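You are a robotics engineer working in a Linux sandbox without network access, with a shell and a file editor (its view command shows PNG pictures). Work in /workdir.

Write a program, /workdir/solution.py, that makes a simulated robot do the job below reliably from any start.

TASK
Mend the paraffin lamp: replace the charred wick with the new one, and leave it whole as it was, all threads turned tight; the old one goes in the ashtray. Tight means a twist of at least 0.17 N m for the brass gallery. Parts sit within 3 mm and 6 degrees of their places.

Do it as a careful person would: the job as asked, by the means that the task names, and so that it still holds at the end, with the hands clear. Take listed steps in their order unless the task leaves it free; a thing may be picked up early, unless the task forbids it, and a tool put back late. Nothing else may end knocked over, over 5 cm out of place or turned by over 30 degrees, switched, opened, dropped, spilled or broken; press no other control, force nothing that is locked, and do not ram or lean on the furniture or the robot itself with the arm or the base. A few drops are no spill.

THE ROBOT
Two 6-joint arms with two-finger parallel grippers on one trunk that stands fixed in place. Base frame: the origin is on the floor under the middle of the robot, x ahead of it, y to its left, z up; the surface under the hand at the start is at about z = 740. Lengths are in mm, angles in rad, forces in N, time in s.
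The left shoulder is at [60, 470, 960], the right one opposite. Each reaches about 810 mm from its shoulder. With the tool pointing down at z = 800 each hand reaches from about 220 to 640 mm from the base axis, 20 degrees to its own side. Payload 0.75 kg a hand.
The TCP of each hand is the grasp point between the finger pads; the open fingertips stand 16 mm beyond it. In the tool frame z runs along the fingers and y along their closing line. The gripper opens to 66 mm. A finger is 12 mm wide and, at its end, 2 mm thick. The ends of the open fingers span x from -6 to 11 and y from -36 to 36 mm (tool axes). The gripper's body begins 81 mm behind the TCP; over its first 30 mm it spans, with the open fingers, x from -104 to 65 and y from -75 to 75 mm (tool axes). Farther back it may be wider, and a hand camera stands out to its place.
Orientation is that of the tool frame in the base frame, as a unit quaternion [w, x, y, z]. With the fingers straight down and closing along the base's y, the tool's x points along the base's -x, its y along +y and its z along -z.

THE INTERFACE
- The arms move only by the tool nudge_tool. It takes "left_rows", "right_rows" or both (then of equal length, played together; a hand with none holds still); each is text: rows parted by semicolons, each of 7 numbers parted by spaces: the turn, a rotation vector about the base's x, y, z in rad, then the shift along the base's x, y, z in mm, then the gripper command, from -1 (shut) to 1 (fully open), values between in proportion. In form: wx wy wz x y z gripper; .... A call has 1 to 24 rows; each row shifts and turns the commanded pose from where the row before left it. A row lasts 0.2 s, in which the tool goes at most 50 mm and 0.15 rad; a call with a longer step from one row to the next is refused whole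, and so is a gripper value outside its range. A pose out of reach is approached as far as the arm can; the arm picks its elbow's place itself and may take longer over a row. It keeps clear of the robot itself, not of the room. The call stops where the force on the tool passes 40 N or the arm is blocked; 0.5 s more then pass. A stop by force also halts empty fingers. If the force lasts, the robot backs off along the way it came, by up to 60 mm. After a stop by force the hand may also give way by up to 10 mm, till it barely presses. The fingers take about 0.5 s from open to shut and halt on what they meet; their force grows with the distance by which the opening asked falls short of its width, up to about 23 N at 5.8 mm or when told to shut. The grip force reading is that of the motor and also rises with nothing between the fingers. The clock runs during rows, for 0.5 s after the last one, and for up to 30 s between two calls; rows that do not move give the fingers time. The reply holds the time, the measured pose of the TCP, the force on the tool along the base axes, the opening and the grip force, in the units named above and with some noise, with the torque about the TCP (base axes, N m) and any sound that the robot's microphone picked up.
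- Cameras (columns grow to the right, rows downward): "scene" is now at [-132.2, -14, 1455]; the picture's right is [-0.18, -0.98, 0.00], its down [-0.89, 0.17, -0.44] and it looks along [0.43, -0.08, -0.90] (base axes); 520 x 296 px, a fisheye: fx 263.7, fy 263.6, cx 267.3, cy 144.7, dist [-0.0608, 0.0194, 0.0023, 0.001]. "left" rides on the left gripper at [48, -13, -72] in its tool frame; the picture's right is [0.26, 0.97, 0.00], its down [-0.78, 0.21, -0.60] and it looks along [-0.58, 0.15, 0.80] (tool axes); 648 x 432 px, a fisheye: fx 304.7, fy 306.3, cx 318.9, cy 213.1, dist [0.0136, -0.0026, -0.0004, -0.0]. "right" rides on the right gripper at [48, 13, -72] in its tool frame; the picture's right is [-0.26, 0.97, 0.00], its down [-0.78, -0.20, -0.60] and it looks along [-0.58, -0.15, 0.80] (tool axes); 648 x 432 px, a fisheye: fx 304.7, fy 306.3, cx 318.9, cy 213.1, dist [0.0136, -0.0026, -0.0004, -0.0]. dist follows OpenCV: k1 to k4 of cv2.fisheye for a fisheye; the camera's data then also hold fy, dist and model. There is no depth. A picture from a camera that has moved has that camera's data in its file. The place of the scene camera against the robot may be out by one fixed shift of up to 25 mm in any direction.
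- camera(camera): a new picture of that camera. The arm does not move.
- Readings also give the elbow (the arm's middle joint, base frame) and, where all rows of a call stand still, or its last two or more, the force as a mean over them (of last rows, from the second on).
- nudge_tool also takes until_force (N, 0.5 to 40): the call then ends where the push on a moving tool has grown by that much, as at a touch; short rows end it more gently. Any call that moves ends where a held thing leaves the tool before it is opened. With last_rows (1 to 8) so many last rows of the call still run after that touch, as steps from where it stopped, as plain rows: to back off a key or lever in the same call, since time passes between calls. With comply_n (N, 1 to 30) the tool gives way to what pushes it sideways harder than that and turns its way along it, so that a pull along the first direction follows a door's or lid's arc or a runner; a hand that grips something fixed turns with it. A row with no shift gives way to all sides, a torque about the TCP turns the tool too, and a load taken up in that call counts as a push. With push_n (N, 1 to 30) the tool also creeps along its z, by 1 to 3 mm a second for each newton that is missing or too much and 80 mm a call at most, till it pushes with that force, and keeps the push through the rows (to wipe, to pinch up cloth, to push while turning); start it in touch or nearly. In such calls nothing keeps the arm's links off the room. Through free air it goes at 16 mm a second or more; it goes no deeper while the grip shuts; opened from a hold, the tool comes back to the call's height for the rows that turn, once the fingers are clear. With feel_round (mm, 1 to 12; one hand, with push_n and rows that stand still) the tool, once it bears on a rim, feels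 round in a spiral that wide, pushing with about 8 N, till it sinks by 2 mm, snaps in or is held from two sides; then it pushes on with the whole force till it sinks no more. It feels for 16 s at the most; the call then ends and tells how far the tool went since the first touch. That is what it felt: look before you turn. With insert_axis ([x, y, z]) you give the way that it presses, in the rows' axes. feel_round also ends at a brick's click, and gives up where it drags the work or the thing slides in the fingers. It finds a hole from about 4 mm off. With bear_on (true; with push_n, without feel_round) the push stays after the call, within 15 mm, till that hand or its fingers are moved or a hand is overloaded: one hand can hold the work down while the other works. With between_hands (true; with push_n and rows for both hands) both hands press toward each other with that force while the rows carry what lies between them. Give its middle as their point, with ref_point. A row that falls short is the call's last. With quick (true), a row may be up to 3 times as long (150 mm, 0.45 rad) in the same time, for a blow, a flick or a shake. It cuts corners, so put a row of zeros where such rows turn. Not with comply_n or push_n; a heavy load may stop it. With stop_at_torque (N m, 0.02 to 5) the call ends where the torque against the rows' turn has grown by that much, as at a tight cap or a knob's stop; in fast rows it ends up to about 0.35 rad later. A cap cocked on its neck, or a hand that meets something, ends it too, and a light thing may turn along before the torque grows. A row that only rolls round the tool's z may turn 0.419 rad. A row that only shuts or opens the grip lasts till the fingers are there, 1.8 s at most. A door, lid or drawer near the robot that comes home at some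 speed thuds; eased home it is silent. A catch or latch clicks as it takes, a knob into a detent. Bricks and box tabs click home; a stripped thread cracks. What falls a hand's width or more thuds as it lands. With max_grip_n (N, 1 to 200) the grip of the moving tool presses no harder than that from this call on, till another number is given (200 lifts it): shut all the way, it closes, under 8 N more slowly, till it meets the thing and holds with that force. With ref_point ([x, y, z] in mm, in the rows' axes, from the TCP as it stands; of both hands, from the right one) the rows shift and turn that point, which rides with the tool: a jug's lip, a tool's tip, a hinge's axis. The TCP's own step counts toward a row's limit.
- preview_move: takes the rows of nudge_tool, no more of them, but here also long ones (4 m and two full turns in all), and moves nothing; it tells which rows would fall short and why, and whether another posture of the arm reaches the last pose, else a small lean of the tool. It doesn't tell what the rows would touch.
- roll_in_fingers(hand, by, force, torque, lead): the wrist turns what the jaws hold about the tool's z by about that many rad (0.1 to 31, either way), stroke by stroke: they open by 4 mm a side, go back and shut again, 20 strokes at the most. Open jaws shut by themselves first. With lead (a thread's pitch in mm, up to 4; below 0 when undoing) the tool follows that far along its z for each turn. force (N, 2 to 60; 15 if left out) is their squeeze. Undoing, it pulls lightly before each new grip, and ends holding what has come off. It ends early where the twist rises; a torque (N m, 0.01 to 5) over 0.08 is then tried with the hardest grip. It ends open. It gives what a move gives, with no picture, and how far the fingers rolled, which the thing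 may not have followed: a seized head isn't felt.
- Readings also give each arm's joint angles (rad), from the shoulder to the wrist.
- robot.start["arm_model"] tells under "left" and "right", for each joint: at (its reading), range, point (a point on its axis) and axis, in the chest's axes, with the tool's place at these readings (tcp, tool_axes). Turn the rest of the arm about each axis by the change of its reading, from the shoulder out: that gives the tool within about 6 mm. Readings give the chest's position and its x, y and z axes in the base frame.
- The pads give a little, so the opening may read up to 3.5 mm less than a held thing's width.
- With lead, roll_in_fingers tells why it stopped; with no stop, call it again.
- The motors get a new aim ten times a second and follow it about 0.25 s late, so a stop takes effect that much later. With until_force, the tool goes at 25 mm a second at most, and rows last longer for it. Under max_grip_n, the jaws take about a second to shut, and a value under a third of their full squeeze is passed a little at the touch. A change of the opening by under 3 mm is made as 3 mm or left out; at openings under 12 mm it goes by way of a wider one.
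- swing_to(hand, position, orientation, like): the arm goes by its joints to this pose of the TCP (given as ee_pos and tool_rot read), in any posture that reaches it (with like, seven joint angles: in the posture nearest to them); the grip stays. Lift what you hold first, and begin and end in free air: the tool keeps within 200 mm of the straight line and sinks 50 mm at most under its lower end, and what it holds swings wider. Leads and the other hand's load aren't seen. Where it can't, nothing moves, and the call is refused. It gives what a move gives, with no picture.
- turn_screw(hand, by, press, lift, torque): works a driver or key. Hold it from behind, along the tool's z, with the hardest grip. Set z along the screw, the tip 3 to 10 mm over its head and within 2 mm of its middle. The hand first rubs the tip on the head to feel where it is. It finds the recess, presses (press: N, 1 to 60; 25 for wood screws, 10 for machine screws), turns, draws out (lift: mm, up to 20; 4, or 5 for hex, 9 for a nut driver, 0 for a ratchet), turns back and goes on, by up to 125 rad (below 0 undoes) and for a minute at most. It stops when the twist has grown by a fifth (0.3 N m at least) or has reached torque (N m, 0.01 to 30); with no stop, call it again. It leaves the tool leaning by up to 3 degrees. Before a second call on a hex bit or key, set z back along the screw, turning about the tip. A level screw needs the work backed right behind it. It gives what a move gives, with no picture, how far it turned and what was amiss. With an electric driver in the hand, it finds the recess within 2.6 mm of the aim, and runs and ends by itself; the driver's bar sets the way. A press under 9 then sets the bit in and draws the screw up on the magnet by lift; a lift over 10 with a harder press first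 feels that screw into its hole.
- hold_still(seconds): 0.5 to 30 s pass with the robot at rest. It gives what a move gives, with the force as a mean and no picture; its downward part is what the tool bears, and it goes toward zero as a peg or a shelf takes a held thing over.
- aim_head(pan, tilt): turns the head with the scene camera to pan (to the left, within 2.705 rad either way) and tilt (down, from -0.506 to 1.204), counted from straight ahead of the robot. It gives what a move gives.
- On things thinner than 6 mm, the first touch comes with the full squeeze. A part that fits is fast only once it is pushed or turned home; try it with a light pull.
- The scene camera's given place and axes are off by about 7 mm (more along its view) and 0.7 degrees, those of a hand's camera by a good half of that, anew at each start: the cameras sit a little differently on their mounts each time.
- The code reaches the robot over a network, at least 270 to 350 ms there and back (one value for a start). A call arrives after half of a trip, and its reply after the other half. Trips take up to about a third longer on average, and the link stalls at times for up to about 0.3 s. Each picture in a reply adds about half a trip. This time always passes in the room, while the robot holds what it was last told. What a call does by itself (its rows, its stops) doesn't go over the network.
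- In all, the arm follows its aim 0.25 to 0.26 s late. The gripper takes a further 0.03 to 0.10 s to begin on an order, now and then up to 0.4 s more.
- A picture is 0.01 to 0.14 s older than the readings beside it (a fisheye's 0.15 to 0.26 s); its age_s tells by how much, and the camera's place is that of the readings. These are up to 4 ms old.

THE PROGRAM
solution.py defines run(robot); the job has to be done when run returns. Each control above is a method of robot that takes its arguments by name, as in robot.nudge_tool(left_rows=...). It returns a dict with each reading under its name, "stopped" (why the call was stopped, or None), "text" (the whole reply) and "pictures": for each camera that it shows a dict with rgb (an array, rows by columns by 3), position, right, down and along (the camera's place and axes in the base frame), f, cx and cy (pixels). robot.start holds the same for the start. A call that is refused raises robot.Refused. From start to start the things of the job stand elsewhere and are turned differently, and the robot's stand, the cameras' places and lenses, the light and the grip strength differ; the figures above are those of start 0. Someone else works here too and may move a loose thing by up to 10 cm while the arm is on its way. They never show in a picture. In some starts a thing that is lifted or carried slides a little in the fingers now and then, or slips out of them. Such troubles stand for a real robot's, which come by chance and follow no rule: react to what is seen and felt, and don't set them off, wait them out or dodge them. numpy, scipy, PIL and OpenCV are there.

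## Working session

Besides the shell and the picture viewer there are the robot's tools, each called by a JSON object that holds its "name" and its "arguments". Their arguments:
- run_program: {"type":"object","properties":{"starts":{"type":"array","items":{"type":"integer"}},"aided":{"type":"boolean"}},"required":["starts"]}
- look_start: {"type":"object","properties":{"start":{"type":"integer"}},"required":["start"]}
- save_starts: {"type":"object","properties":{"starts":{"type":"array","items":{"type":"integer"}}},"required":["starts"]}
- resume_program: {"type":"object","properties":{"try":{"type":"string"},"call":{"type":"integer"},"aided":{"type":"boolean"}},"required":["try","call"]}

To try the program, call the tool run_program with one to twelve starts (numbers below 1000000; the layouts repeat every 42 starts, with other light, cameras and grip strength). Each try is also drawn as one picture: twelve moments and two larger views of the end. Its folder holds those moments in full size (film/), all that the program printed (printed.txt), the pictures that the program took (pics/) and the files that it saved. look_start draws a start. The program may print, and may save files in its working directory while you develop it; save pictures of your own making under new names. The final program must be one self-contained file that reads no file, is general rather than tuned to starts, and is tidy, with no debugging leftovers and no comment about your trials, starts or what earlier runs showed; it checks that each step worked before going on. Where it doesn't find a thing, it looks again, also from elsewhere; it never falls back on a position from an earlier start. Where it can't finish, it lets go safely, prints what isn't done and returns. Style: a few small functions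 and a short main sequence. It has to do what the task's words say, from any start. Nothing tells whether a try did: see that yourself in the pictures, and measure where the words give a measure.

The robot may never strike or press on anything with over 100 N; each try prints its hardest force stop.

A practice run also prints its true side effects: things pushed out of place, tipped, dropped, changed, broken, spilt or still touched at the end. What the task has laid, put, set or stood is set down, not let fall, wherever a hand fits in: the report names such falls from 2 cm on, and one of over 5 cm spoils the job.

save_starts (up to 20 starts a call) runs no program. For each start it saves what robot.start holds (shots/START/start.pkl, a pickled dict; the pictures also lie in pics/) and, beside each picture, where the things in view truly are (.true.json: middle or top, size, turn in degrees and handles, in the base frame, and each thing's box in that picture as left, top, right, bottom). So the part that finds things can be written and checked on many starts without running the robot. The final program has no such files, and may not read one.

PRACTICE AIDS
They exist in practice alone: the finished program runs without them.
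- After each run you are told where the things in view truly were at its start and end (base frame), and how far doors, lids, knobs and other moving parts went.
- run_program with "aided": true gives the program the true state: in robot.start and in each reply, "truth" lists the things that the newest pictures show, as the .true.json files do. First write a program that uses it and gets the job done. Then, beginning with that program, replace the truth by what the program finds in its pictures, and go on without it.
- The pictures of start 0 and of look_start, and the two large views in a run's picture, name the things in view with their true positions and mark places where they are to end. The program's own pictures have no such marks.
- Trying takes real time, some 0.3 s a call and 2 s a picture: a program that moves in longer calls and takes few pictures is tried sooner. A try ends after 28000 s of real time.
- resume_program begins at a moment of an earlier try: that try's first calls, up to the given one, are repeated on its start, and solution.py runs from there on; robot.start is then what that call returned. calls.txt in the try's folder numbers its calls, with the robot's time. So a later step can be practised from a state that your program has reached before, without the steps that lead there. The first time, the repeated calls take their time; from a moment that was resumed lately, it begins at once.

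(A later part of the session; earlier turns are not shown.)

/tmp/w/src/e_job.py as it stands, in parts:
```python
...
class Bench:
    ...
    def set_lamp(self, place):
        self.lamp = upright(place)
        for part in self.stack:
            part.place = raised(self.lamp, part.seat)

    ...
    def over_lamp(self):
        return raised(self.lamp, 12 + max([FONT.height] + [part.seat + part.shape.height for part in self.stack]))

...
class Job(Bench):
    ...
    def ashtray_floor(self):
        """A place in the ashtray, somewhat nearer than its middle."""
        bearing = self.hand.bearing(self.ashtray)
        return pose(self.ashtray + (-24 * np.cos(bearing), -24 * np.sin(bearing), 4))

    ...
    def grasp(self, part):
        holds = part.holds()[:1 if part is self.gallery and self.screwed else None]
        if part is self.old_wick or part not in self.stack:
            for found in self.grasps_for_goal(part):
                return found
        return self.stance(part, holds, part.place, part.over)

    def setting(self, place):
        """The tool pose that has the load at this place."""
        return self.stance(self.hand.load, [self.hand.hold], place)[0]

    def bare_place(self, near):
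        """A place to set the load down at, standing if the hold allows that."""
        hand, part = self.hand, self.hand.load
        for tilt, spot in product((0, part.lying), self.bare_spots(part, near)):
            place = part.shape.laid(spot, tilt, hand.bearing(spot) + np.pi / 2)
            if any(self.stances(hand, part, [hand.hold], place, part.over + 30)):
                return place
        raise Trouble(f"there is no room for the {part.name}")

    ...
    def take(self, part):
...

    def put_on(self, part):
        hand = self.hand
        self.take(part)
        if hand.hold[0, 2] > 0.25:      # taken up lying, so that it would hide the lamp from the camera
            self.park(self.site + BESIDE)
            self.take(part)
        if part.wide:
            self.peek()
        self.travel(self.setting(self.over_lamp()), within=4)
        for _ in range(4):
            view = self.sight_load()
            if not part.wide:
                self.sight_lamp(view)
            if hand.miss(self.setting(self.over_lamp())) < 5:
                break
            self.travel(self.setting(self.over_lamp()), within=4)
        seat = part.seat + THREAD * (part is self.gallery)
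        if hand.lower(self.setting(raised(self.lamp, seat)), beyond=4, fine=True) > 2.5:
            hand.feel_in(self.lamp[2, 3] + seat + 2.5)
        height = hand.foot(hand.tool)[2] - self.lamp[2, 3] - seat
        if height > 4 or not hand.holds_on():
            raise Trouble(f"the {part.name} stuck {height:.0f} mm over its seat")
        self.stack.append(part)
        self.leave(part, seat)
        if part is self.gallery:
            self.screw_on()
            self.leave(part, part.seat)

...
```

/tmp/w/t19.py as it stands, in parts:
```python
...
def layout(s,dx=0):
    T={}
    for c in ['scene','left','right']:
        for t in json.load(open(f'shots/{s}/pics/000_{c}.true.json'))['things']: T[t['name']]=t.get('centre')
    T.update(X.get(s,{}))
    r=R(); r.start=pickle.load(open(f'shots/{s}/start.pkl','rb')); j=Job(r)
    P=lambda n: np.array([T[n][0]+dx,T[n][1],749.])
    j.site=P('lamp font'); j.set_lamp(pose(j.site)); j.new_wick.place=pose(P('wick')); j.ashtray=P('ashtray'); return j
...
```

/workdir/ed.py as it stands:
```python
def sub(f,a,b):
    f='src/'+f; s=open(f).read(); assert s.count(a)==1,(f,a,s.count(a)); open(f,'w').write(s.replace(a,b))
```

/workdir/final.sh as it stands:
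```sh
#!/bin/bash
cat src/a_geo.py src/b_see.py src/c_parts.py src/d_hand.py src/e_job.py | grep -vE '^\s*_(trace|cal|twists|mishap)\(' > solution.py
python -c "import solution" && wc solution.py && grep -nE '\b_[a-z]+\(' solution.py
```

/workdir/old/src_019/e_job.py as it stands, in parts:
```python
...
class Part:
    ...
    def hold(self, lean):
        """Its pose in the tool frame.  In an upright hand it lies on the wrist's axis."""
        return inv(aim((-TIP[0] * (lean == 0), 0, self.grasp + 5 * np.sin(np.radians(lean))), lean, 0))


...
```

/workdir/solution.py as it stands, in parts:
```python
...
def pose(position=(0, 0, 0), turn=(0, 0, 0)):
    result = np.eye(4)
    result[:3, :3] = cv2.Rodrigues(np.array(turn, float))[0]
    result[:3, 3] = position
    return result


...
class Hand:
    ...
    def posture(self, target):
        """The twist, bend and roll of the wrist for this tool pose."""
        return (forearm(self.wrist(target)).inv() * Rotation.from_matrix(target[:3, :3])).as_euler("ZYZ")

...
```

```bash
cd /workdir && python - <<'E'
from ed import sub
sub('e_job.py','''    def put_on(self, part):
        hand = self.hand
        self.take(part)
        if hand.hold[0, 2] > 0.25:      # taken up lying, so that it would hide the lamp from the camera
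''','''    def put_on(self, part):
        hand = self.hand
        self.take(part)
        if self.holds_awkwardly():
''')
sub('e_job.py','''    def bare_place(self, near):
''','''    def holds_awkwardly(self):
        """Whether, over the lamp, the load would block the camera or leave the wrist too straight."""
        return self.hand.hold[0, 2] > 0.25 or self.hand.posture(self.setting(self.over_lamp()))[1] < 0.4

    def bare_place(self, near):
''')
E
cat > t56.py <<'E'
from t19 import *
for s in range(42):
  for dx in (-6,6):
    j=layout(s,dx); out=[]
    for p in j.covers: p.place=pose(j.site+p.spot)
    j.stack=[]; j.screwed=False; j.old_wick.place=j.ashtray_floor()
    for p in (j.new_wick,*j.covers):
        j.hand.hold=j.grasp(p)[1]; j.hand.load=p; p.place=None
        b=j.hand.posture(j.setting(j.over_lamp()))[1]
        if b<.55: out.append('%s %.2f'%(p.name,b))
        j.stack.append(p); j.set_lamp(j.lamp); j.hand.load=None
    if out: print(s,dx,out)
E
python t56.py; cat src/{a_geo,b_see,c_parts,d_hand,e_job}.py x7.py dev.py > solution.py; python -c "import solution"
```

```text
16 -6 ['new wick 0.45']
16 6 ['new wick 0.47']
28 -6 ['new wick 0.46']
28 6 ['new wick 0.28']
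29 -6 ['new wick 0.45']
29 6 ['new wick 0.47']
```

{"name": "run_program", "arguments": {"starts": [20,21,23,24,33,36,40,42,55,28,31,37], "aided": true}}

```text
start 20: the program ran to its end; ended at 1338 s after 774 calls; force stops 0; side effects: none; picture: runs/035_start20/film.png
truly, at the start (base frame, mm): wick middle [324.0, 142.0, 769.0], turned 169.0 degrees; glass chimney middle [420.0, 130.0, 903.0], turned -90.0 degrees; opal shade middle [420.0, 130.0, 915.0], turned -90.0 degrees; brass gallery middle [420.0, 130.0, 843.0], turned -90.0 degrees; dish top [330.0, -130.0, 753.0], turned -90.0 degrees; ashtray middle [330.0, -130.0, 758.0], turned -90.0 degrees; lamp font middle [420.0, 130.0, 795.0], turned -90.0 degrees; lamp board middle [400.0, 130.0, 756.0], turned -90.0 degrees
truly, at the end (base frame, mm): wick middle [419.0, 130.0, 840.0], turned 94.0 degrees; burner cone middle [419.0, 130.0, 854.0], turned -90.0 degrees; glass chimney middle [421.0, 129.0, 903.0], turned 76.0 degrees; opal shade middle [333.0, 454.0, 779.0], turned -49.0 degrees; brass gallery middle [420.0, 130.0, 843.0], turned 51.0 degrees; charred wick middle [323.0, -111.0, 773.0], turned -111.0 degrees; dish top [330.0, -130.0, 753.0], turned -90.0 degrees; lamp font middle [420.0, 130.0, 795.0], turned -90.0 degrees; lamp board middle [400.0, 130.0, 756.0], turned -90.0 degrees; lamp leaflet middle [722.0, 131.0, 873.0], turned -96.0 degrees; ashtray middle [330.0, -130.0, 758.0], turned -90.0 degrees
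the left hand can't get at [423. 130. 881.]
the right hand can't get at [423. 130. 881.]
the left hand can't get at [423. 130. 881.]
EXIT
real time 1548 cpu 144 sim 1338

start 21: the program ran to its end; ended at 1282 s after 705 calls; force stops 0; side effects: none; picture: runs/035_start21/film.png
truly, at the start (base frame, mm): wick middle [408.0, -24.0, 769.0], turned -111.0 degrees; glass chimney middle [420.0, 130.0, 903.0], turned -90.0 degrees; opal shade middle [420.0, 130.0, 915.0], turned -90.0 degrees; brass gallery middle [420.0, 130.0, 843.0], turned -90.0 degrees; dish top [330.0, -130.0, 753.0], turned -90.0 degrees; lamp font middle [420.0, 130.0, 795.0], turned -90.0 degrees; ashtray middle [330.0, -130.0, 758.0], turned -90.0 degrees; lamp board middle [400.0, 130.0, 756.0], turned -90.0 degrees; lamp leaflet middle [691.0, 146.0, 873.0], turned -91.0 degrees
truly, at the end (base frame, mm): wick middle [419.0, 127.0, 840.0], turned 136.0 degrees; burner cone middle [418.0, 127.0, 854.0], turned -89.0 degrees; glass chimney middle [418.0, 127.0, 903.0], turned -119.0 degrees; opal shade middle [330.0, 455.0, 779.0], turned -50.0 degrees; brass gallery middle [418.0, 128.0, 843.0], turned 53.0 degrees; charred wick middle [320.0, -111.0, 773.0], turned -111.0 degrees; dish top [331.0, -131.0, 753.0], turned -90.0 degrees; lamp font middle [418.0, 128.0, 795.0], turned -90.0 degrees; lamp board middle [400.0, 130.0, 756.0], turned -90.0 degrees; lamp leaflet middle [691.0, 146.0, 873.0], turned -91.0 degrees; ashtray middle [331.0, -131.0, 758.0], turned -90.0 degrees
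the fingers met something on their way to the chimney
the chimney isn't to be seen in the fingers
EXIT
real time 1484 cpu 137 sim 1281

start 23: the program ran to its end; ended at 1595 s after 860 calls; force stops 0; side effects: none; picture: runs/035_start23/film.png
truly, at the start (base frame, mm): wick middle [311.0, 88.0, 769.0], turned 159.0 degrees; glass chimney middle [420.0, 180.0, 903.0], turned -90.0 degrees; opal shade middle [420.0, 180.0, 915.0], turned -90.0 degrees; brass gallery middle [420.0, 180.0, 843.0], turned -90.0 degrees; dish top [330.0, -80.0, 753.0], turned -90.0 degrees; ashtray middle [330.0, -80.0, 758.0], turned -90.0 degrees; lamp font middle [420.0, 180.0, 795.0], turned -90.0 degrees; lamp board middle [400.0, 180.0, 756.0], turned -90.0 degrees
truly, at the end (base frame, mm): wick middle [421.0, 179.0, 840.0], turned 124.0 degrees; burner cone middle [420.0, 180.0, 854.0], turned -86.0 degrees; glass chimney middle [421.0, 180.0, 903.0], turned 46.0 degrees; opal shade middle [330.0, 504.0, 779.0], turned -44.0 degrees; brass gallery middle [420.0, 181.0, 843.0], turned 51.0 degrees; charred wick middle [319.0, -61.0, 773.0], turned -113.0 degrees; dish top [330.0, -80.0, 753.0], turned -90.0 degrees; lamp font middle [420.0, 181.0, 795.0], turned -89.0 degrees; lamp board middle [400.0, 180.0, 756.0], turned -90.0 degrees; lamp leaflet middle [720.0, 194.0, 873.0], turned -97.0 degrees; ashtray middle [330.0, -80.0, 758.0], turned -90.0 degrees
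the right hand can't get at [245. 173. 781.]
the left hand was stopped in row 5 (left hand): the held thing left the tool; the commanded pose is now the measured one
the left hand can't get at [411. 180. 881.]
the chimney doesn't stay as it was put
the left hand can't get at [411. 180. 881.]
the right hand can't get at [411. 180. 881.]
EXIT
real time 1781 cpu 216 sim 1594

start 24: the program ran to its end; ended at 1275 s after 716 calls; force stops 0; side effects: none; picture: runs/035_start24/film.png
truly, at the start (base frame, mm): wick middle [288.0, -44.0, 769.0], turned 26.0 degrees; glass chimney middle [420.0, 130.0, 903.0], turned -90.0 degrees; opal shade middle [420.0, 130.0, 915.0], turned -90.0 degrees; brass gallery middle [420.0, 130.0, 843.0], turned -90.0 degrees; dish top [386.0, -116.0, 753.0], turned 21.0 degrees; lamp font middle [420.0, 130.0, 795.0], turned -90.0 degrees; ashtray middle [386.0, -116.0, 758.0], turned 21.0 degrees; lamp board middle [400.0, 130.0, 756.0], turned -90.0 degrees
truly, at the end (base frame, mm): wick middle [420.0, 129.0, 840.0], turned 69.0 degrees; burner cone middle [420.0, 129.0, 854.0], turned -89.0 degrees; glass chimney middle [421.0, 129.0, 903.0], turned -21.0 degrees; opal shade middle [333.0, 454.0, 779.0], turned -50.0 degrees; brass gallery middle [420.0, 130.0, 843.0], turned 51.0 degrees; charred wick middle [377.0, -99.0, 773.0], turned -107.0 degrees; dish top [389.0, -119.0, 753.0], turned 22.0 degrees; lamp font middle [420.0, 130.0, 795.0], turned -90.0 degrees; lamp board middle [400.0, 130.0, 756.0], turned -90.0 degrees; ashtray middle [389.0, -119.0, 758.0], turned 22.0 degrees; lamp leaflet middle [736.0, 45.0, 873.0], turned -79.0 degrees
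the fingers met something on their way to the new wick
the left hand can't get at [417. 129. 881.]
the left hand can't get at [253.  32. 781.]
EXIT
real time 1481 cpu 124 sim 1274

start 33: the program ran to its end; ended at 1432 s after 831 calls; force stops 0; side effects: none; picture: runs/035_start33/film.png
truly, at the start (base frame, mm): wick middle [320.0, -64.0, 769.0], turned 63.0 degrees; glass chimney middle [470.0, 80.0, 903.0], turned -90.0 degrees; opal shade middle [470.0, 80.0, 915.0], turned -90.0 degrees; dish top [380.0, -180.0, 753.0], turned -90.0 degrees; ashtray middle [380.0, -180.0, 758.0], turned -90.0 degrees; lamp font middle [470.0, 80.0, 795.0], turned -90.0 degrees; lamp board middle [450.0, 80.0, 756.0], turned -90.0 degrees
truly, at the end (base frame, mm): wick middle [475.0, 87.0, 840.0], turned 0.0 degrees; burner cone middle [475.0, 86.0, 854.0], turned -101.0 degrees; glass chimney middle [476.0, 86.0, 903.0], turned 34.0 degrees; opal shade middle [380.0, 405.0, 779.0], turned -57.0 degrees; brass gallery middle [476.0, 87.0, 843.0], turned 159.0 degrees; charred wick middle [374.0, -168.0, 773.0], turned -89.0 degrees; dish top [380.0, -181.0, 753.0], turned -90.0 degrees; lamp font middle [476.0, 87.0, 795.0], turned -99.0 degrees; lamp board middle [450.0, 80.0, 756.0], turned -90.0 degrees; lamp leaflet middle [800.0, 13.0, 873.0], turned -81.0 degrees; ashtray middle [380.0, -181.0, 758.0], turned -90.0 degrees
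the gallery doesn't sit right
the chimney isn't to be seen in the fingers
the chimney isn't to be seen in the fingers
the chimney isn't to be seen in the fingers
the chimney isn't to be seen in the fingers
EXIT
real time 1680 cpu 116 sim 1431

start 36: the program ran to its end; ended at 1454 s after 826 calls; force stops 0; side effects: none; picture: runs/035_start36/film.png
truly, at the start (base frame, mm): wick middle [472.0, -20.0, 769.0], turned 25.0 degrees; glass chimney middle [470.0, 130.0, 903.0], turned -90.0 degrees; opal shade middle [470.0, 130.0, 915.0], turned -90.0 degrees; brass gallery middle [470.0, 130.0, 843.0], turned -90.0 degrees; dish top [358.0, -99.0, 753.0], turned -54.0 degrees; ashtray middle [358.0, -99.0, 758.0], turned -54.0 degrees; lamp font middle [470.0, 130.0, 795.0], turned -90.0 degrees; lamp board middle [450.0, 130.0, 756.0], turned -90.0 degrees
truly, at the end (base frame, mm): wick middle [470.0, 129.0, 840.0], turned -56.0 degrees; burner cone middle [470.0, 129.0, 854.0], turned -87.0 degrees; glass chimney middle [469.0, 131.0, 903.0], turned -48.0 degrees; opal shade middle [381.0, 455.0, 779.0], turned -52.0 degrees; brass gallery middle [470.0, 130.0, 843.0], turned 36.0 degrees; charred wick middle [344.0, -75.0, 773.0], turned -110.0 degrees; dish top [358.0, -100.0, 753.0], turned -54.0 degrees; lamp font middle [470.0, 130.0, 795.0], turned -90.0 degrees; lamp board middle [450.0, 130.0, 756.0], turned -90.0 degrees; lamp leaflet middle [759.0, 150.0, 873.0], turned -77.0 degrees; ashtray middle [358.0, -100.0, 758.0], turned -54.0 degrees
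the fingers met something on their way to the new wick
the left hand can't get at [553. -38. 751.]
the left hand can't get at [368. 220. 773.]
the left hand can't get at [469. 129. 880.]
the left hand can't get at [368. 220. 773.]
EXIT
real time 1624 cpu 123 sim 1454

start 40: the program ran to its end; ended at 626 s after 318 calls; force stops 0; side effects: none; picture: runs/035_start40/film.png
truly, at the start (base frame, mm): wick middle [382.0, 65.0, 769.0], turned 37.0 degrees; glass chimney middle [470.0, 180.0, 903.0], turned -90.0 degrees; opal shade middle [470.0, 180.0, 915.0], turned -90.0 degrees; dish top [342.0, -23.0, 753.0], turned -171.0 degrees; ashtray middle [342.0, -23.0, 758.0], turned -171.0 degrees; lamp font middle [470.0, 180.0, 795.0], turned -90.0 degrees; lamp board middle [450.0, 180.0, 756.0], turned -90.0 degrees
truly, at the end (base frame, mm): wick middle [456.0, 380.0, 761.0], turned -14.0 degrees; burner cone middle [526.0, 344.0, 762.0], turned -65.0 degrees; glass chimney middle [539.0, 517.0, 804.0], turned -49.0 degrees; opal shade middle [380.0, 506.0, 779.0], turned -48.0 degrees; brass gallery middle [375.0, 364.0, 767.0], turned 55.0 degrees; charred wick middle [329.0, -1.0, 773.0], turned -112.0 degrees; dish top [342.0, -23.0, 753.0], turned -171.0 degrees; lamp font middle [470.0, 180.0, 795.0], turned -90.0 degrees; lamp board middle [450.0, 180.0, 756.0], turned -90.0 degrees
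the left hand was stopped in row 8 (left hand): the held thing left the tool; the commanded pose is now the measured one
the left hand can't get at [449.  55. 755.]
the new wick isn't to be found
the new wick isn't to be found
Stopped, as the new wick isn't to be found.
real time 809 cpu 100 sim 626

start 42: the program ran to its end; ended at 1260 s after 736 calls; force stops 0; side effects: none; picture: runs/035_start42/film.png
truly, at the start (base frame, mm): wick middle [300.0, 82.0, 769.0], turned 95.0 degrees; glass chimney middle [420.0, 130.0, 903.0], turned -90.0 degrees; opal shade middle [420.0, 130.0, 915.0], turned -90.0 degrees; brass gallery middle [420.0, 130.0, 843.0], turned -90.0 degrees; dish top [330.0, -130.0, 753.0], turned -90.0 degrees; ashtray middle [330.0, -130.0, 758.0], turned -90.0 degrees; lamp font middle [420.0, 130.0, 795.0], turned -90.0 degrees; lamp board middle [400.0, 130.0, 756.0], turned -90.0 degrees
truly, at the end (base frame, mm): wick middle [419.0, 129.0, 840.0], turned -148.0 degrees; burner cone middle [419.0, 129.0, 854.0], turned -90.0 degrees; glass chimney middle [420.0, 129.0, 903.0], turned -160.0 degrees; opal shade middle [334.0, 453.0, 779.0], turned -50.0 degrees; brass gallery middle [420.0, 130.0, 843.0], turned 47.0 degrees; charred wick middle [321.0, -115.0, 773.0], turned -111.0 degrees; dish top [330.0, -130.0, 753.0], turned -90.0 degrees; lamp font middle [420.0, 130.0, 795.0], turned -90.0 degrees; lamp board middle [400.0, 130.0, 756.0], turned -90.0 degrees; lamp leaflet middle [702.0, 14.0, 873.0], turned -95.0 degrees; ashtray middle [330.0, -130.0, 758.0], turned -90.0 degrees
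the chimney isn't to be seen in the fingers
the chimney isn't to be seen in the fingers
the chimney isn't to be seen in the fingers
the chimney doesn't stay as it was put
the chimney isn't to be seen in the fingers
the chimney isn't to be seen in the fingers
EXIT
real time 1514 cpu 151 sim 1259

start 55: the program ran to its end; ended at 1235 s after 682 calls; force stops 0; side effects: none; picture: runs/035_start55/film.png
truly, at the start (base frame, mm): wick middle [458.0, -29.0, 769.0], turned -129.0 degrees; glass chimney middle [470.0, 80.0, 903.0], turned -90.0 degrees; opal shade middle [470.0, 80.0, 915.0], turned -90.0 degrees; brass gallery middle [470.0, 80.0, 843.0], turned -90.0 degrees; dish top [424.0, -162.0, 753.0], turned -65.0 degrees; lamp font middle [470.0, 80.0, 795.0], turned -90.0 degrees; ashtray middle [424.0, -162.0, 758.0], turned -65.0 degrees; lamp board middle [450.0, 80.0, 756.0], turned -90.0 degrees
truly, at the end (base frame, mm): wick middle [470.0, 80.0, 840.0], turned -147.0 degrees; burner cone middle [471.0, 80.0, 854.0], turned -87.0 degrees; glass chimney middle [471.0, 79.0, 903.0], turned 1.0 degrees; opal shade middle [380.0, 404.0, 779.0], turned -57.0 degrees; brass gallery middle [470.0, 79.0, 843.0], turned 45.0 degrees; charred wick middle [416.0, -145.0, 773.0], turned -89.0 degrees; dish top [424.0, -162.0, 753.0], turned -65.0 degrees; lamp font middle [470.0, 79.0, 795.0], turned -90.0 degrees; lamp board middle [450.0, 80.0, 756.0], turned -90.0 degrees; lamp leaflet middle [745.0, 30.0, 873.0], turned -81.0 degrees; ashtray middle [424.0, -162.0, 758.0], turned -65.0 degrees
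the fingers met something on their way to the chimney
EXIT
real time 1483 cpu 141 sim 1235

start 28: the program ran to its end; ended at 1478 s after 818 calls; force stops 0; side effects: none; picture: runs/035_start28/film.png
truly, at the start (base frame, mm): glass chimney middle [420.0, 30.0, 903.0], turned -90.0 degrees; opal shade middle [420.0, 30.0, 915.0], turned -90.0 degrees; brass gallery middle [420.0, 30.0, 843.0], turned -90.0 degrees; dish top [330.0, -230.0, 753.0], turned -90.0 degrees; lamp font middle [420.0, 30.0, 795.0], turned -90.0 degrees; ashtray middle [330.0, -230.0, 758.0], turned -90.0 degrees; lamp board middle [400.0, 30.0, 756.0], turned -90.0 degrees; lamp leaflet middle [715.0, -63.0, 873.0], turned -103.0 degrees
truly, at the end (base frame, mm): burner cone middle [421.0, 29.0, 854.0], turned -96.0 degrees; glass chimney middle [309.0, -44.0, 774.0], turned -122.0 degrees; opal shade middle [331.0, 354.0, 779.0], turned -62.0 degrees; brass gallery middle [421.0, 30.0, 843.0], turned 47.0 degrees; charred wick middle [324.0, -218.0, 773.0], turned -90.0 degrees; dish top [330.0, -230.0, 753.0], turned -90.0 degrees; ashtray middle [330.0, -230.0, 758.0], turned -90.0 degrees
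the chimney isn't to be seen in the fingers
the right hand can't get at [414.  31. 883.]
the chimney isn't to be seen in the fingers
the right hand can't get at [414.  31. 883.]
the chimney isn't to be seen in the fingers
the right hand can't get at [414.  31. 883.]
Stopped, as the right hand can't get at [414.  31. 883.].
real time 1689 cpu 170 sim 1478

start 31: the program ran to its end; ended at 1547 s after 861 calls; force stops 0; side effects: none; picture: runs/035_start31/film.png
truly, at the start (base frame, mm): wick middle [278.0, -23.0, 769.0], turned 50.0 degrees; glass chimney middle [370.0, 30.0, 903.0], turned -90.0 degrees; opal shade middle [370.0, 30.0, 915.0], turned -90.0 degrees; dish top [330.0, -200.0, 753.0], turned 93.0 degrees; lamp font middle [370.0, 30.0, 795.0], turned -90.0 degrees; lamp board middle [350.0, 30.0, 756.0], turned -90.0 degrees; ashtray middle [330.0, -200.0, 758.0], turned 93.0 degrees; lamp leaflet middle [678.0, -48.0, 873.0], turned -107.0 degrees
truly, at the end (base frame, mm): wick middle [371.0, 32.0, 840.0], turned -27.0 degrees; burner cone middle [371.0, 32.0, 854.0], turned -91.0 degrees; glass chimney middle [371.0, 33.0, 903.0], turned 137.0 degrees; opal shade middle [281.0, 354.0, 779.0], turned -63.0 degrees; brass gallery middle [371.0, 33.0, 843.0], turned 53.0 degrees; charred wick middle [324.0, -187.0, 773.0], turned -83.0 degrees; dish top [331.0, -201.0, 753.0], turned 93.0 degrees; lamp font middle [371.0, 33.0, 795.0], turned -87.0 degrees; lamp board middle [350.0, 30.0, 756.0], turned -90.0 degrees; ashtray middle [331.0, -201.0, 758.0], turned 93.0 degrees; lamp leaflet middle [678.0, -48.0, 873.0], turned -107.0 degrees
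the left hand was stopped in row 6 (left hand): the held thing left the tool; the commanded pose is now the measured one
the left hand can't get at [372.  33. 882.]
the right hand can't get at [372.  33. 882.]
the left hand can't get at [ 448. -128.  781.]
the right hand can't get at [372.  33. 882.]
the left hand was stopped in row 7 (left hand): the held thing left the tool; the commanded pose is now the measured one
EXIT
real time 1747 cpu 166 sim 1547

start 37: the program ran to its end; ended at 1316 s after 762 calls; force stops 0; side effects: none; picture: runs/035_start37/film.png
truly, at the start (base frame, mm): wick middle [531.0, 21.0, 769.0], turned -8.0 degrees; glass chimney middle [520.0, 130.0, 903.0], turned -90.0 degrees; opal shade middle [520.0, 130.0, 915.0], turned -90.0 degrees; brass gallery middle [520.0, 130.0, 843.0], turned -90.0 degrees; dish top [465.0, -115.0, 753.0], turned 100.0 degrees; ashtray middle [465.0, -115.0, 758.0], turned 100.0 degrees; lamp font middle [520.0, 130.0, 795.0], turned -90.0 degrees; lamp board middle [500.0, 130.0, 756.0], turned -90.0 degrees
truly, at the end (base frame, mm): burner cone middle [520.0, 130.0, 854.0], turned -87.0 degrees; glass chimney middle [408.0, 47.0, 774.0], turned -54.0 degrees; opal shade middle [429.0, 456.0, 779.0], turned -56.0 degrees; brass gallery middle [520.0, 130.0, 843.0], turned 47.0 degrees; charred wick middle [456.0, -101.0, 773.0], turned -92.0 degrees; dish top [465.0, -115.0, 753.0], turned 100.0 degrees; lamp font middle [520.0, 130.0, 795.0], turned -90.0 degrees; ashtray middle [465.0, -115.0, 758.0], turned 100.0 degrees
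the left hand can't get at [525. 131. 882.]
the right hand can't get at [355.  26. 785.]
the left hand can't get at [525. 131. 882.]
the right hand can't get at [359.  25. 785.]
the left hand can't get at [525. 131. 882.]
the chimney doesn't stay as it was put
Stopped, as the chimney doesn't stay as it was put.
real time 1452 cpu 104 sim 1316
```

```bash
cd /workdir; for s in 28 37; do echo "=== $s"; awk '/SCATTER chimney/{f=1} f' runs/035_start$s/trace.txt | grep -vE " lower \[|truth (burner|opal|brass|lamp|charred|dish|ashtray|wick)|travel foot|straddle foot" | cut -c1-175 | grep -vE "^\s+\[[0-9]+\] truth" | head -70; done
```

```text
=== 28
   [600] SCATTER chimney to [391.  216.9 749. ] bearing 51
   [603] fit CHIMNEY at [479.9 370.9 746.4] d=[-5.5  6.1 -1.8] tilt 0.2 sup 0.04/0.04 n 372 (0.3s)
   [603] fit CHIMNEY at [518.4 272.3 748.3] d=[ 33.1 -92.5   0.1] tilt 0.0 sup 0.07/0.03 n 99 (0.5s)
   [605] fit CHIMNEY at [418.4 251.7 748.8] d=[-28.3 -61.8   3.4] tilt 0.2 sup 0.17/0.14 n 233 (0.9s)
   [605] fit CHIMNEY at [358.4 189.5 779.3] d=[-143.1 -123.9    1.4] tilt 95.7 sup 0.50/0.42 n 254 (22.7s)
   [607] fit CHIMNEY at [359.6 189.9 780.6] d=[-85.5 -44.2  -0.8] tilt 97.1 sup 0.54/0.44 n 230 (5.3s)
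   [610] fit CHIMNEY at [357.  189.1 778.4] d=[-2.6 -0.8 -2.2] tilt 96.0 sup 0.48/0.42 n 364 (0.3s)
   [610] fit CHIMNEY at [359.8 191.2 783.6] d=[0.2 1.2 3. ] tilt 108.7 sup 0.51/0.39 n 270 (0.4s)
   [624] lower -> 5.8 foot [410.6 260.4 755.7] z [-28.6 -36.4 -33.8] j6 -2.477 w 65.9 F [3.0, -2.1, 4.6] T [-0.15, -0.11, -0.02]
the fingers met something on their way to the chimney
   [626] MISHAP t=1082
   [631] fit CHIMNEY at [194.2 170.  739.9] d=[-188.3  -20.9   -6.4] tilt 0.1 sup 0.30/0.28 n 149 (1.0s)
   [631] fit CHIMNEY at [357.8 191.6 781.1] d=[-79.4   0.7   2.4] tilt 96.8 sup 0.47/0.44 n 185 (28.3s)
   [633] fit CHIMNEY at [358.8 188.5 779.7] d=[-87.9 -46.   -1.7] tilt 101.0 sup 0.50/0.41 n 226 (4.5s)
   [633] recover foot [366.2 251.4 849.6] z [  0.1   0.2 -57.3] j6 -0.014 w 65.9 F [-1.2, 1.2, 0.2] T [0.07, -0.03, 0.02]
   [636] fit CHIMNEY at [358.5 189.7 780.1] d=[-0.4  1.2  0.3] tilt 100.3 sup 0.45/0.42 n 386 (0.3s)
   [636] fit CHIMNEY at [352.7 181.9 778.8] d=[-6.1 -6.5 -0.9] tilt 113.9 sup 0.50/0.48 n 260 (0.4s)
   [638] fit CHIMNEY at [357.2 189.5 781.2] d=[4.5 7.5 2.4] tilt 113.8 sup 0.41/0.00 n 288 (0.3s)
   [638] fit CHIMNEY at [355.8 187.5 778.1] d=[ 3.2  5.6 -0.7] tilt 104.2 sup 0.49/0.47 n 299 (0.4s)
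   [642] fit CHIMNEY at [359.2 189.6 782.3] d=[3.4 2.1 4.2] tilt 103.9 sup 0.36/0.33 n 344 (0.3s)
   [642] fit CHIMNEY at [358.8 190.9 781.2] d=[3.  3.4 3.1] tilt 96.4 sup 0.49/0.00 n 390 (0.5s)
   [653] lower -> -0.1 foot [413.1 264.2 767. ] z [-19.6 -32.8 -42.7] j6 0.600 w 65.9 F [-2.7, 0.5, 0.7] T [0.05, -0.04, 0.06]
   [654] shut_on foot [413.4 265.  766.5] z [-19.4 -32.9 -42.7] j6 0.597 w 32.0 F [4.9, -1.4, -0.2] T [-0.02, 0.17, -0.04]
   [658] fit CHIMNEY at [314.5 122.4 771.4] d=[ 0.1 -1.4 -1.4] tilt 0.7 sup 0.38/0.00 n 404 (0.4s)
   [658] sight_load foot [314.5 122.4 771.4] z [ 17.9 -42.5 -34. ] j6 -2.663 w 32.0 F [1.2, -1.7, -1.7] T [0.16, 0.06, 0.07]
      hold [81.1 -0.5 66.9] [-46.4   0.3 -33.6] change [ 1.4 -0.5 -1.4] 0.9
   [667] lower -> 0.7 foot [317.6 119.7 748.9] z [ 17.8 -43.2 -33.1] j6 -2.815 w 32.0 F [-3.0, 1.6, 2.3] T [0.13, 0.13, 0.06]
   [670] fit CHIMNEY at [317.8 122.1 748.9] d=[ 0.1  2.4 -0. ] tilt 0.3 sup 0.48/0.00 n 224 (0.3s)
   [670] fit CHIMNEY at [317.8 122.1 748.9] d=[ 0.2  2.4 -0. ] tilt 0.4 sup 0.47/0.26 n 224 (0.4s)
   [670] park foot [317.9 118.3 880.7] z [ 17.6 -42.8 -33.8] j6 -2.562 w 65.9 F [-2.8, 2.1, -2.2] T [0.0, -0.03, 0.04]
   [672] fit CHIMNEY at [318.9 120.3 749.7] d=[ 1.1 -1.8  0.7] tilt 0.6 sup 0.69/0.00 n 378 (0.3s)
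   [680] lower -> -1.2 foot [318.4 120.3 836.6] z [  6.3  -8.6 -56.3] j6 -0.016 w 65.9 F [0.3, 1.3, -0.9] T [0.04, 0.07, 0.01]
   [681] shut_on foot [318.9 118.7 837.4] z [  6.6  -8.8 -56.2] j6 -0.012 w 32.8 F [0.8, 1.0, 0.7] T [-0.1, 0.09, -0.05]
   [686] fit CHIMNEY at [415.5  32.1 880.8] d=[-1.3  3.   2.1] tilt 1.0 sup 0.59/0.52 n 493 (0.4s)
   [686] sight_load foot [415.5  32.1 880.8] z [  6.3  -7.9 -56.4] j6 -0.023 w 32.8 F [7.3, -8.8, 1.7] T [0.04, 0.17, 0.0]
      hold [ 22.    0.9 100.2] [-11.   -0.6 -56.2] change [-3.1  0.9  2.1] 1.3
   [686] fit WITH_GALLERY at [414.4  30.3 749.7] d=[-1.2 -0.4  2.1] tilt 0.3 sup 0.48/0.37 n 283 (0.3s)
   [702] lower -> -0.2 foot [414.3  30.3 847.8] z [  6.5  -8.8 -56.2] j6 -0.023 w 32.8 F [-7.0, 9.3, -3.0] T [-0.12, -0.06, 0.05]
   [705] fit CHIMNEY at [414.5  30.2 848.7] d=[ 0.1 -0.  -0. ] tilt 0.1 sup 0.69/0.00 n 355 (0.3s)
   [705] fit CHIMNEY at [414.5  30.2 848.7] d=[ 0.1 -0.  -0. ] tilt 0.1 sup 0.69/0.00 n 355 (0.4s)
   [705] put_on foot [417.1  27.2 983.6] z [  6.5  -8.7 -56.3] j6 -0.021 w 65.9 F [-3.4, 5.1, -2.4] T [-0.05, -0.01, -0.03]
   [705] ROUND OK chimney
   [707] fit WITH_GALLERY at [414.5  30.7 751.5] d=[0.1 0.4 1.8] tilt 0.6 sup 0.44/0.32 n 283 (0.3s)
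   [713] lower -> -0.4 foot [415.6  30.2 938.7] z [  6.   -7.7 -56.5] j6 -0.024 w 65.9 F [5.4, -6.9, 0.1] T [0.09, 0.13, 0.01]
   [714] shut_on foot [416.   29.7 938.8] z [  6.1  -7.9 -56.4] j6 -0.024 w 32.8 F [11.4, -12.9, 2.5] T [0.18, 0.2, -0.02]
   [725] lower -> -0.1 foot [418.6 239.2 762. ] z [-18.   14.9 -52.3] j6 0.091 w 32.8 F [0.5, -0.9, 3.2] T [0.07, 0.06, -0.1]
   [728] SCATTER chimney to [475. 199. 749.] bearing 325
   [731] fit CHIMNEY at [479.3 361.5 746.1] d=[-6.1 -3.4 -2.1] tilt 0.1 sup 0.03/0.03 n 356 (0.2s)
   [731] fit CHIMNEY at [443.  242.3 748.3] d=[ -42.3 -122.5    0.1] tilt 0.0 sup 0.17/0.16 n 176 (0.4s)
   [733] fit CHIMNEY at [443.8 194.7 749.2] d=[  -2.9 -118.8    3.8] tilt 0.1 sup 0.24/0.20 n 75 (0.7s)
   [733] fit CHIMNEY at [431.4 217.1 781.5] d=[-70.  -96.4   3.6] tilt 96.3 sup 0.41/0.30 n 46 (17.1s)
   [735] fit CHIMNEY at [430.8 214.5 779.8] d=[-92.1  38.1  -1.6] tilt 96.6 sup 0.64/0.42 n 302 (3.8s)
   [737] fit CHIMNEY at [430.  215.1 781.8] d=[-0.8  0.6  2. ] tilt 97.1 sup 0.65/0.00 n 198 (0.3s)
   [737] fit CHIMNEY at [430.  215.1 782.1] d=[-0.8  0.6  2.2] tilt 97.2 sup 0.65/0.00 n 197 (0.3s)
   [745] lower -> 0.5 foot [501.  160.6 766.1] z [ 16.1  -7.9 -54.4] j6 -0.005 w 65.9 F [-2.7, 2.2, 0.8] T [0.12, 0.09, -0.04]
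   [746] shut_on foot [502.4 160.9 766.6] z [ 16.3  -8.  -54.3] j6 -0.009 w 33.1 F [-4.3, 4.4, 1.4] T [-0.08, -0.05, -0.05]
the left hand can't get at [414.  31. 883.]
   [751] fit CHIMNEY at [251.6 -62.9 800.4] d=[-0.5 -1.1 -2.5] tilt 96.3 sup 0.38/0.36 n 371 (0.4s)
   [751] sight_load foot [251.6 -62.9 800.4] z [ 16.9   4.8 -54.6] j6 1.740 w 32.8 F [5.8, -11.8, -3.2] T [0.11, 0.08, 0.01]
      hold [ 86.5  -0.6 -25.6] [-52.4   0.3  23.2] change [ 2.6 -0.6 -0.5] 1.2
   [760] lower -> 1.3 foot [250.7 -64.5 781.8] z [ 17.    4.3 -54.6] j6 1.763 w 32.8 F [-6.2, 14.7, 2.5] T [0.0, -0.03, -0.14]
   [763] fit CHIMNEY at [250.  -56.6 785.8] d=[-0.7  7.9  3.9] tilt 97.3 sup 0.36/0.31 n 238 (0.3s)
   [763] fit CHIMNEY at [256.  -57.5 782.6] d=[5.3 7.  0.8] tilt 100.7 sup 0.39/0.32 n 226 (0.4s)
   [763] park foot [333.9 -23.  821.1] z [ 16.8   4.6 -54.6] j6 1.723 w 65.9 F [-0.8, 3.2, -3.1] T [-0.1, -0.11, 0.02]
   [768] fit CHIMNEY at [254.5 -49.3 775.8] d=[-1.5  8.2 -6.8] tilt 97.4 sup 0.20/0.19 n 211 (0.2s)
   [768] fit CHIMNEY at [256.1 -57.6 773.6] d=[ 0.1 -0.1 -9. ] tilt 94.9 sup 0.33/0.32 n 215 (0.3s)
   [780] lower -> 0.1 foot [333.7  -8.4 759.8] z [ 14.5  14.9 -53.4] j6 0.679 w 65.9 F [0.5, -0.6, -0.8] T [-0.12, 0.06, 0.02]
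   [781] shut_on foot [333.5  -6.4 761.6] z [ 14.6  15.2 -53.3] j6 0.682 w 32.4 F [0.4, -1.2, -0.3] T [0.01, -0.04, 0.04]
the right hand can't get at [414.  31. 883.]
   [785] fit CHIMNEY at [346.4 -69.3 807.3] d=[ 0.6 -1.2  0.1] tilt 93.1 sup 0.25/0.17 n 356 (0.4s)
=== 37
   [590] SCATTER chimney to [596.2 270.6 749. ] bearing 275
   [592] fit CHIMNEY at [599.5 466.5 746.6] d=[ 3.7 -0.2 -2. ] tilt 0.1 sup 0.04/0.04 n 351 (0.3s)
   [592] fit CHIMNEY at [700.7 378.  748.8] d=[104.9 -88.7   0.2] tilt 0.0 sup 0.19/0.17 n 42 (0.5s)
   [594] fit CHIMNEY at [591.4 267.9 749.4] d=[  34.9 -147.5    4. ] tilt 0.2 sup 0.23/0.23 n 144 (0.9s)
   [594] fit CHIMNEY at [586.1 314.2 779.9] d=[ -25.1 -101.2    2.1] tilt 96.6 sup 0.63/0.62 n 118 (22.2s)
   [596] fit CHIMNEY at [586.3 314.6 780.7] d=[-61.5  54.8  -0.7] tilt 96.3 sup 0.56/0.43 n 233 (5.4s)
   [598] fit CHIMNEY at [586.1 315.6 782.7] d=[-0.1  1.   2. ] tilt 96.8 sup 0.69/0.00 n 215 (0.3s)
   [598] fit CHIMNEY at [586.2 315.5 782.4] d=[-0.1  0.9  1.7] tilt 96.8 sup 0.69/0.00 n 215 (0.4s)
   [606] lower -> -0.4 foot [598.3 225.7 765.8] z [  3.3 -18.3 -54.2] j6 -1.325 w 65.6 F [-8.0, 1.9, 0.6] T [-0.1, -0.07, 0.05]
   [607] shut_on foot [598.8 225.2 767.1] z [  3.4 -18.5 -54.1] j6 -1.325 w 32.8 F [-0.5, -0.3, 0.3] T [0.06, 0.11, 0.0]
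the left hand can't get at [525. 131. 882.]
   [612] fit CHIMNEY at [354.3  25.  802.8] d=[-0.7 -0.9 -0.2] tilt 96.3 sup 0.38/0.00 n 363 (0.5s)
   [612] sight_load foot [354.3  25.  802.8] z [ 15.6   8.3 -54.5] j6 1.761 w 32.8 F [3.7, -4.9, -3.8] T [-0.06, -0.04, -0.02]
      hold [ 86.1  -0.2 -27.9] [-52.4  -0.   23.1] change [ 0.4 -0.2 -1.1] 1.2
   [620] lower -> 1.2 foot [357.4  26.6 782.6] z [ 16.3   8.4 -54.3] j6 1.778 w 32.8 F [-6.5, 9.2, 3.2] T [-0.05, -0.02, -0.22]
   [623] fit CHIMNEY at [353.1  31.7 786.9] d=[-4.2  5.1  4.4] tilt 97.4 sup 0.45/0.00 n 233 (0.3s)
   [623] fit CHIMNEY at [352.3  32.7 785.4] d=[-5.   6.2  2.9] tilt 96.7 sup 0.52/0.47 n 231 (0.4s)
   [623] park foot [430.4  82.9 824.5] z [ 16.2   8.5 -54.3] j6 1.731 w 65.6 F [-1.4, 1.2, -2.8] T [-0.08, -0.18, 0.09]
   [633] fit Fingers at [-2.   2.3 -1.5] d=[-2.   2.3 -1.5] tilt 0.3 sup 0.96/0.00 n 424 (0.5s)
   [633] fit WITH_GALLERY at [523.3 124.2 742.3] d=[-1.5 -6.6 -8.7] tilt 1.6 sup 0.67/0.63 n 243 (1.3s)
   [633] fit WITH_GALLERY at [525.2 131.8 746.4] d=[ 0.5  1.  -4.6] tilt 1.2 sup 0.75/0.62 n 278 (1.2s)
   [633] fit WITH_GALLERY at [531.9 139.2 752.5] d=[7.2 8.4 1.4] tilt 1.1 sup 0.71/0.70 n 238 (1.0s)
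   [633] fit WITH_GALLERY at [523.7 131.8 747.8] d=[-1.1  1.  -3.3] tilt 1.3 sup 0.70/0.00 n 356 (1.5s)
cal right off [0. 0. 0. 0. 0. 0.] mount [ 1.9 -2.1  1.2  0.1  0.1  0. ] lamp [519.9 132.2 746.2] n 4 cost 12.5
the right hand can't get at [352.  33. 785.]
   [637] fit CHIMNEY at [352.3  32.4 786.9] d=[-0.  -0.3  1.5] tilt 97.9 sup 0.47/0.34 n 228 (0.3s)
   [637] fit CHIMNEY at [352.   35.3 780.2] d=[-0.3  2.6 -5.2] tilt 95.7 sup 0.52/0.49 n 219 (0.3s)
   [647] lower -> 0.0 foot [426.4  88.9 766.5] z [ 10.3   1.7 -56.3] j6 1.578 w 65.6 F [0.2, 1.1, -0.1] T [0.05, 0.13, -0.09]
   [648] shut_on foot [426.6  88.7 767. ] z [ 10.3   1.7 -56.3] j6 1.580 w 32.8 F [-1.4, 0.5, -0.5] T [0.09, -0.01, 0.03]
the left hand can't get at [525. 131. 882.]
   [651] fit CHIMNEY at [357.3  22.6 812.2] d=[-1.5 -1.5  1.4] tilt 96.8 sup 0.42/0.36 n 349 (0.5s)
   [651] sight_load foot [357.3  22.6 812.2] z [  8.9   1.4 -56.6] j6 1.592 w 32.8 F [-2.2, 0.9, -0.4] T [0.12, -0.02, 0.06]
      hold [ 93.3  -0.3 -14.9] [-55.4   0.1  14.5] change [-1.1 -0.3 -2.3] 0.4
   [661] lower -> -0.1 foot [358.8  24.7 781.2] z [  9.7   1.6 -56.4] j6 1.604 w 32.8 F [-1.9, 2.0, 3.1] T [0.22, 0.1, 0.0]
   [664] fit CHIMNEY at [358.1  25.7 785.7] d=[-0.7  0.9  4.5] tilt 97.0 sup 0.49/0.00 n 227 (0.3s)
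   [664] fit CHIMNEY at [358.   26.3 784.5] d=[-0.7  1.5  3.2] tilt 96.6 sup 0.50/0.48 n 223 (0.4s)
   [664] park foot [433.8  80.8 824.1] z [  9.7   1.6 -56.5] j6 1.578 w 65.8 F [7.2, -7.9, -2.5] T [0.02, 0.12, -0.04]
the right hand can't get at [358.  26. 784.]
   [670] fit CHIMNEY at [357.2  25.2 786.1] d=[-0.8 -1.1  1.6] tilt 97.1 sup 0.51/0.00 n 229 (0.3s)
   [670] fit CHIMNEY at [357.1  25.9 785.1] d=[-0.9 -0.4  0.6] tilt 96.8 sup 0.51/0.00 n 229 (0.4s)
   [680] lower -> 0.3 foot [428.4  82.8 769.5] z [  8.8   1.1 -56.6] j6 1.581 w 65.8 F [-0.1, 1.0, 0.8] T [0.12, 0.04, -0.03]
   [681] shut_on foot [428.9  82.7 769.6] z [  8.9   1.  -56.6] j6 1.588 w 33.0 F [-3.5, 3.7, 1.4] T [-0.09, -0.01, -0.03]
the left hand can't get at [525. 131. 882.]
   [683] fit CHIMNEY at [357.   26.2 800.7] d=[-0.5  0.2 -4. ] tilt 95.2 sup 0.48/0.00 n 338 (0.4s)
   [683] sight_load foot [357.   26.2 800.7] z [  8.5   1.6 -56.6] j6 1.581 w 33.0 F [4.7, -4.3, -4.4] T [-0.06, -0.12, 0.01]
      hold [92.2  0.7 -9.3] [-55.9  -0.6  12.7] change [3.9 0.7 0.2] 2.3
   [694] lower -> -1.3 foot [357.8  24.2 780.3] z [  9.3   0.8 -56.5] j6 1.592 w 33.0 F [-7.7, 7.1, 6.1] T [0.15, 0.05, -0.03]
   [697] fit CHIMNEY at [355.6  25.7 786.3] d=[-2.2  1.5  6. ] tilt 97.1 sup 0.47/0.32 n 231 (0.3s)
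   [697] fit CHIMNEY at [355.5  26.4 785.4] d=[-2.3  2.3  5.1] tilt 96.9 sup 0.48/0.44 n 233 (0.4s)
   [697] park foot [429.5  80.2 820.2] z [  8.9   1.  -56.6] j6 1.574 w 66.0 F [-0.4, 1.5, -2.5] T [-0.08, -0.1, 0.12]
the right hand can't get at [355.  26. 785.]
   [703] fit CHIMNEY at [355.7  25.9 786. ] d=[ 0.3 -0.6  0.6] tilt 97.1 sup 0.47/0.00 n 222 (0.2s)
   [703] fit CHIMNEY at [355.7  26.1 785.3] d=[ 0.2 -0.4 -0.1] tilt 96.8 sup 0.47/0.44 n 220 (0.3s)
   [712] lower -> 0.5 foot [428.7  83.  770.3] z [  9.6   1.3 -56.5] j6 1.611 w 66.0 F [0.6, -1.6, -0.1] T [0.09, 0.05, 0.13]
   [713] shut_on foot [429.3  82.5 770.8] z [  9.7   1.2 -56.5] j6 1.611 w 32.2 F [1.3, -2.6, 0.5] T [0.13, 0.03, 0.03]
the left hand can't get at [525. 131. 882.]
   [715] fit CHIMNEY at [356.3  26.  803.4] d=[-1.2  0.1 -2.6] tilt 96.2 sup 0.42/0.00 n 334 (0.4s)
   [715] sight_load foot [356.3  26.  803.4] z [  9.3   1.8 -56.5] j6 1.604 w 32.2 F [0.7, -0.5, -2.7] T [0.01, -0.07, -0.04]
      hold [ 92.6   1.1 -10.9] [-55.5  -0.7  14.4] change [ 2.5  1.1 -0.5] 0.9
   [724] lower -> 0.9 foot [358.7  25.3 782.6] z [ 10.1   1.2 -56.4] j6 1.611 w 32.2 F [-3.5, 4.6, 4.3] T [-0.01, -0.04, -0.17]
   [727] fit CHIMNEY at [358.5  25.1 784.5] d=[-0.1 -0.2  1.9] tilt 96.9 sup 0.48/0.00 n 225 (0.2s)
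   [727] fit CHIMNEY at [358.5  24.6 785.2] d=[-0.1 -0.7  2.5] tilt 96.9 sup 0.48/0.47 n 226 (0.3s)
   [727] park foot [432.4  81.2 821.9] z [  9.9   1.4 -56.4] j6 1.590 w 66.0 F [6.8, -6.7, -2.3] T [-0.07, 0.03, 0.05]
the right hand can't get at [359.  25. 785.]
   [734] fit CHIMNEY at [358.5  24.4 785.2] d=[-0.  -0.2  0.1] tilt 97.1 sup 0.52/0.00 n 215 (0.2s)
   [734] fit CHIMNEY at [358.4  24.7 784.6] d=[-0.1  0.1 -0.5] tilt 96.9 sup 0.51/0.00 n 216 (0.4s)
   [745] lower -> -0.1 foot [429.7  82.9 767.7] z [  8.6   1.7 -56.6] j6 1.592 w 66.0 F [1.1, -2.0, 0.1] T [0.12, 0.0, 0.03]
   [746] shut_on foot [429.4  83.2 767.7] z [  8.5   1.8 -56.6] j6 1.592 w 32.2 F [-2.5, 3.3, -0.2] T [-0.11, -0.03, -0.02]
the left hand can't get at [525. 131. 882.]
   [748] fit CHIMNEY at [356.5  26.8 805.8] d=[-1.3  0.3 -2. ] tilt 95.4 sup 0.38/0.00 n 336 (0.4s)
```

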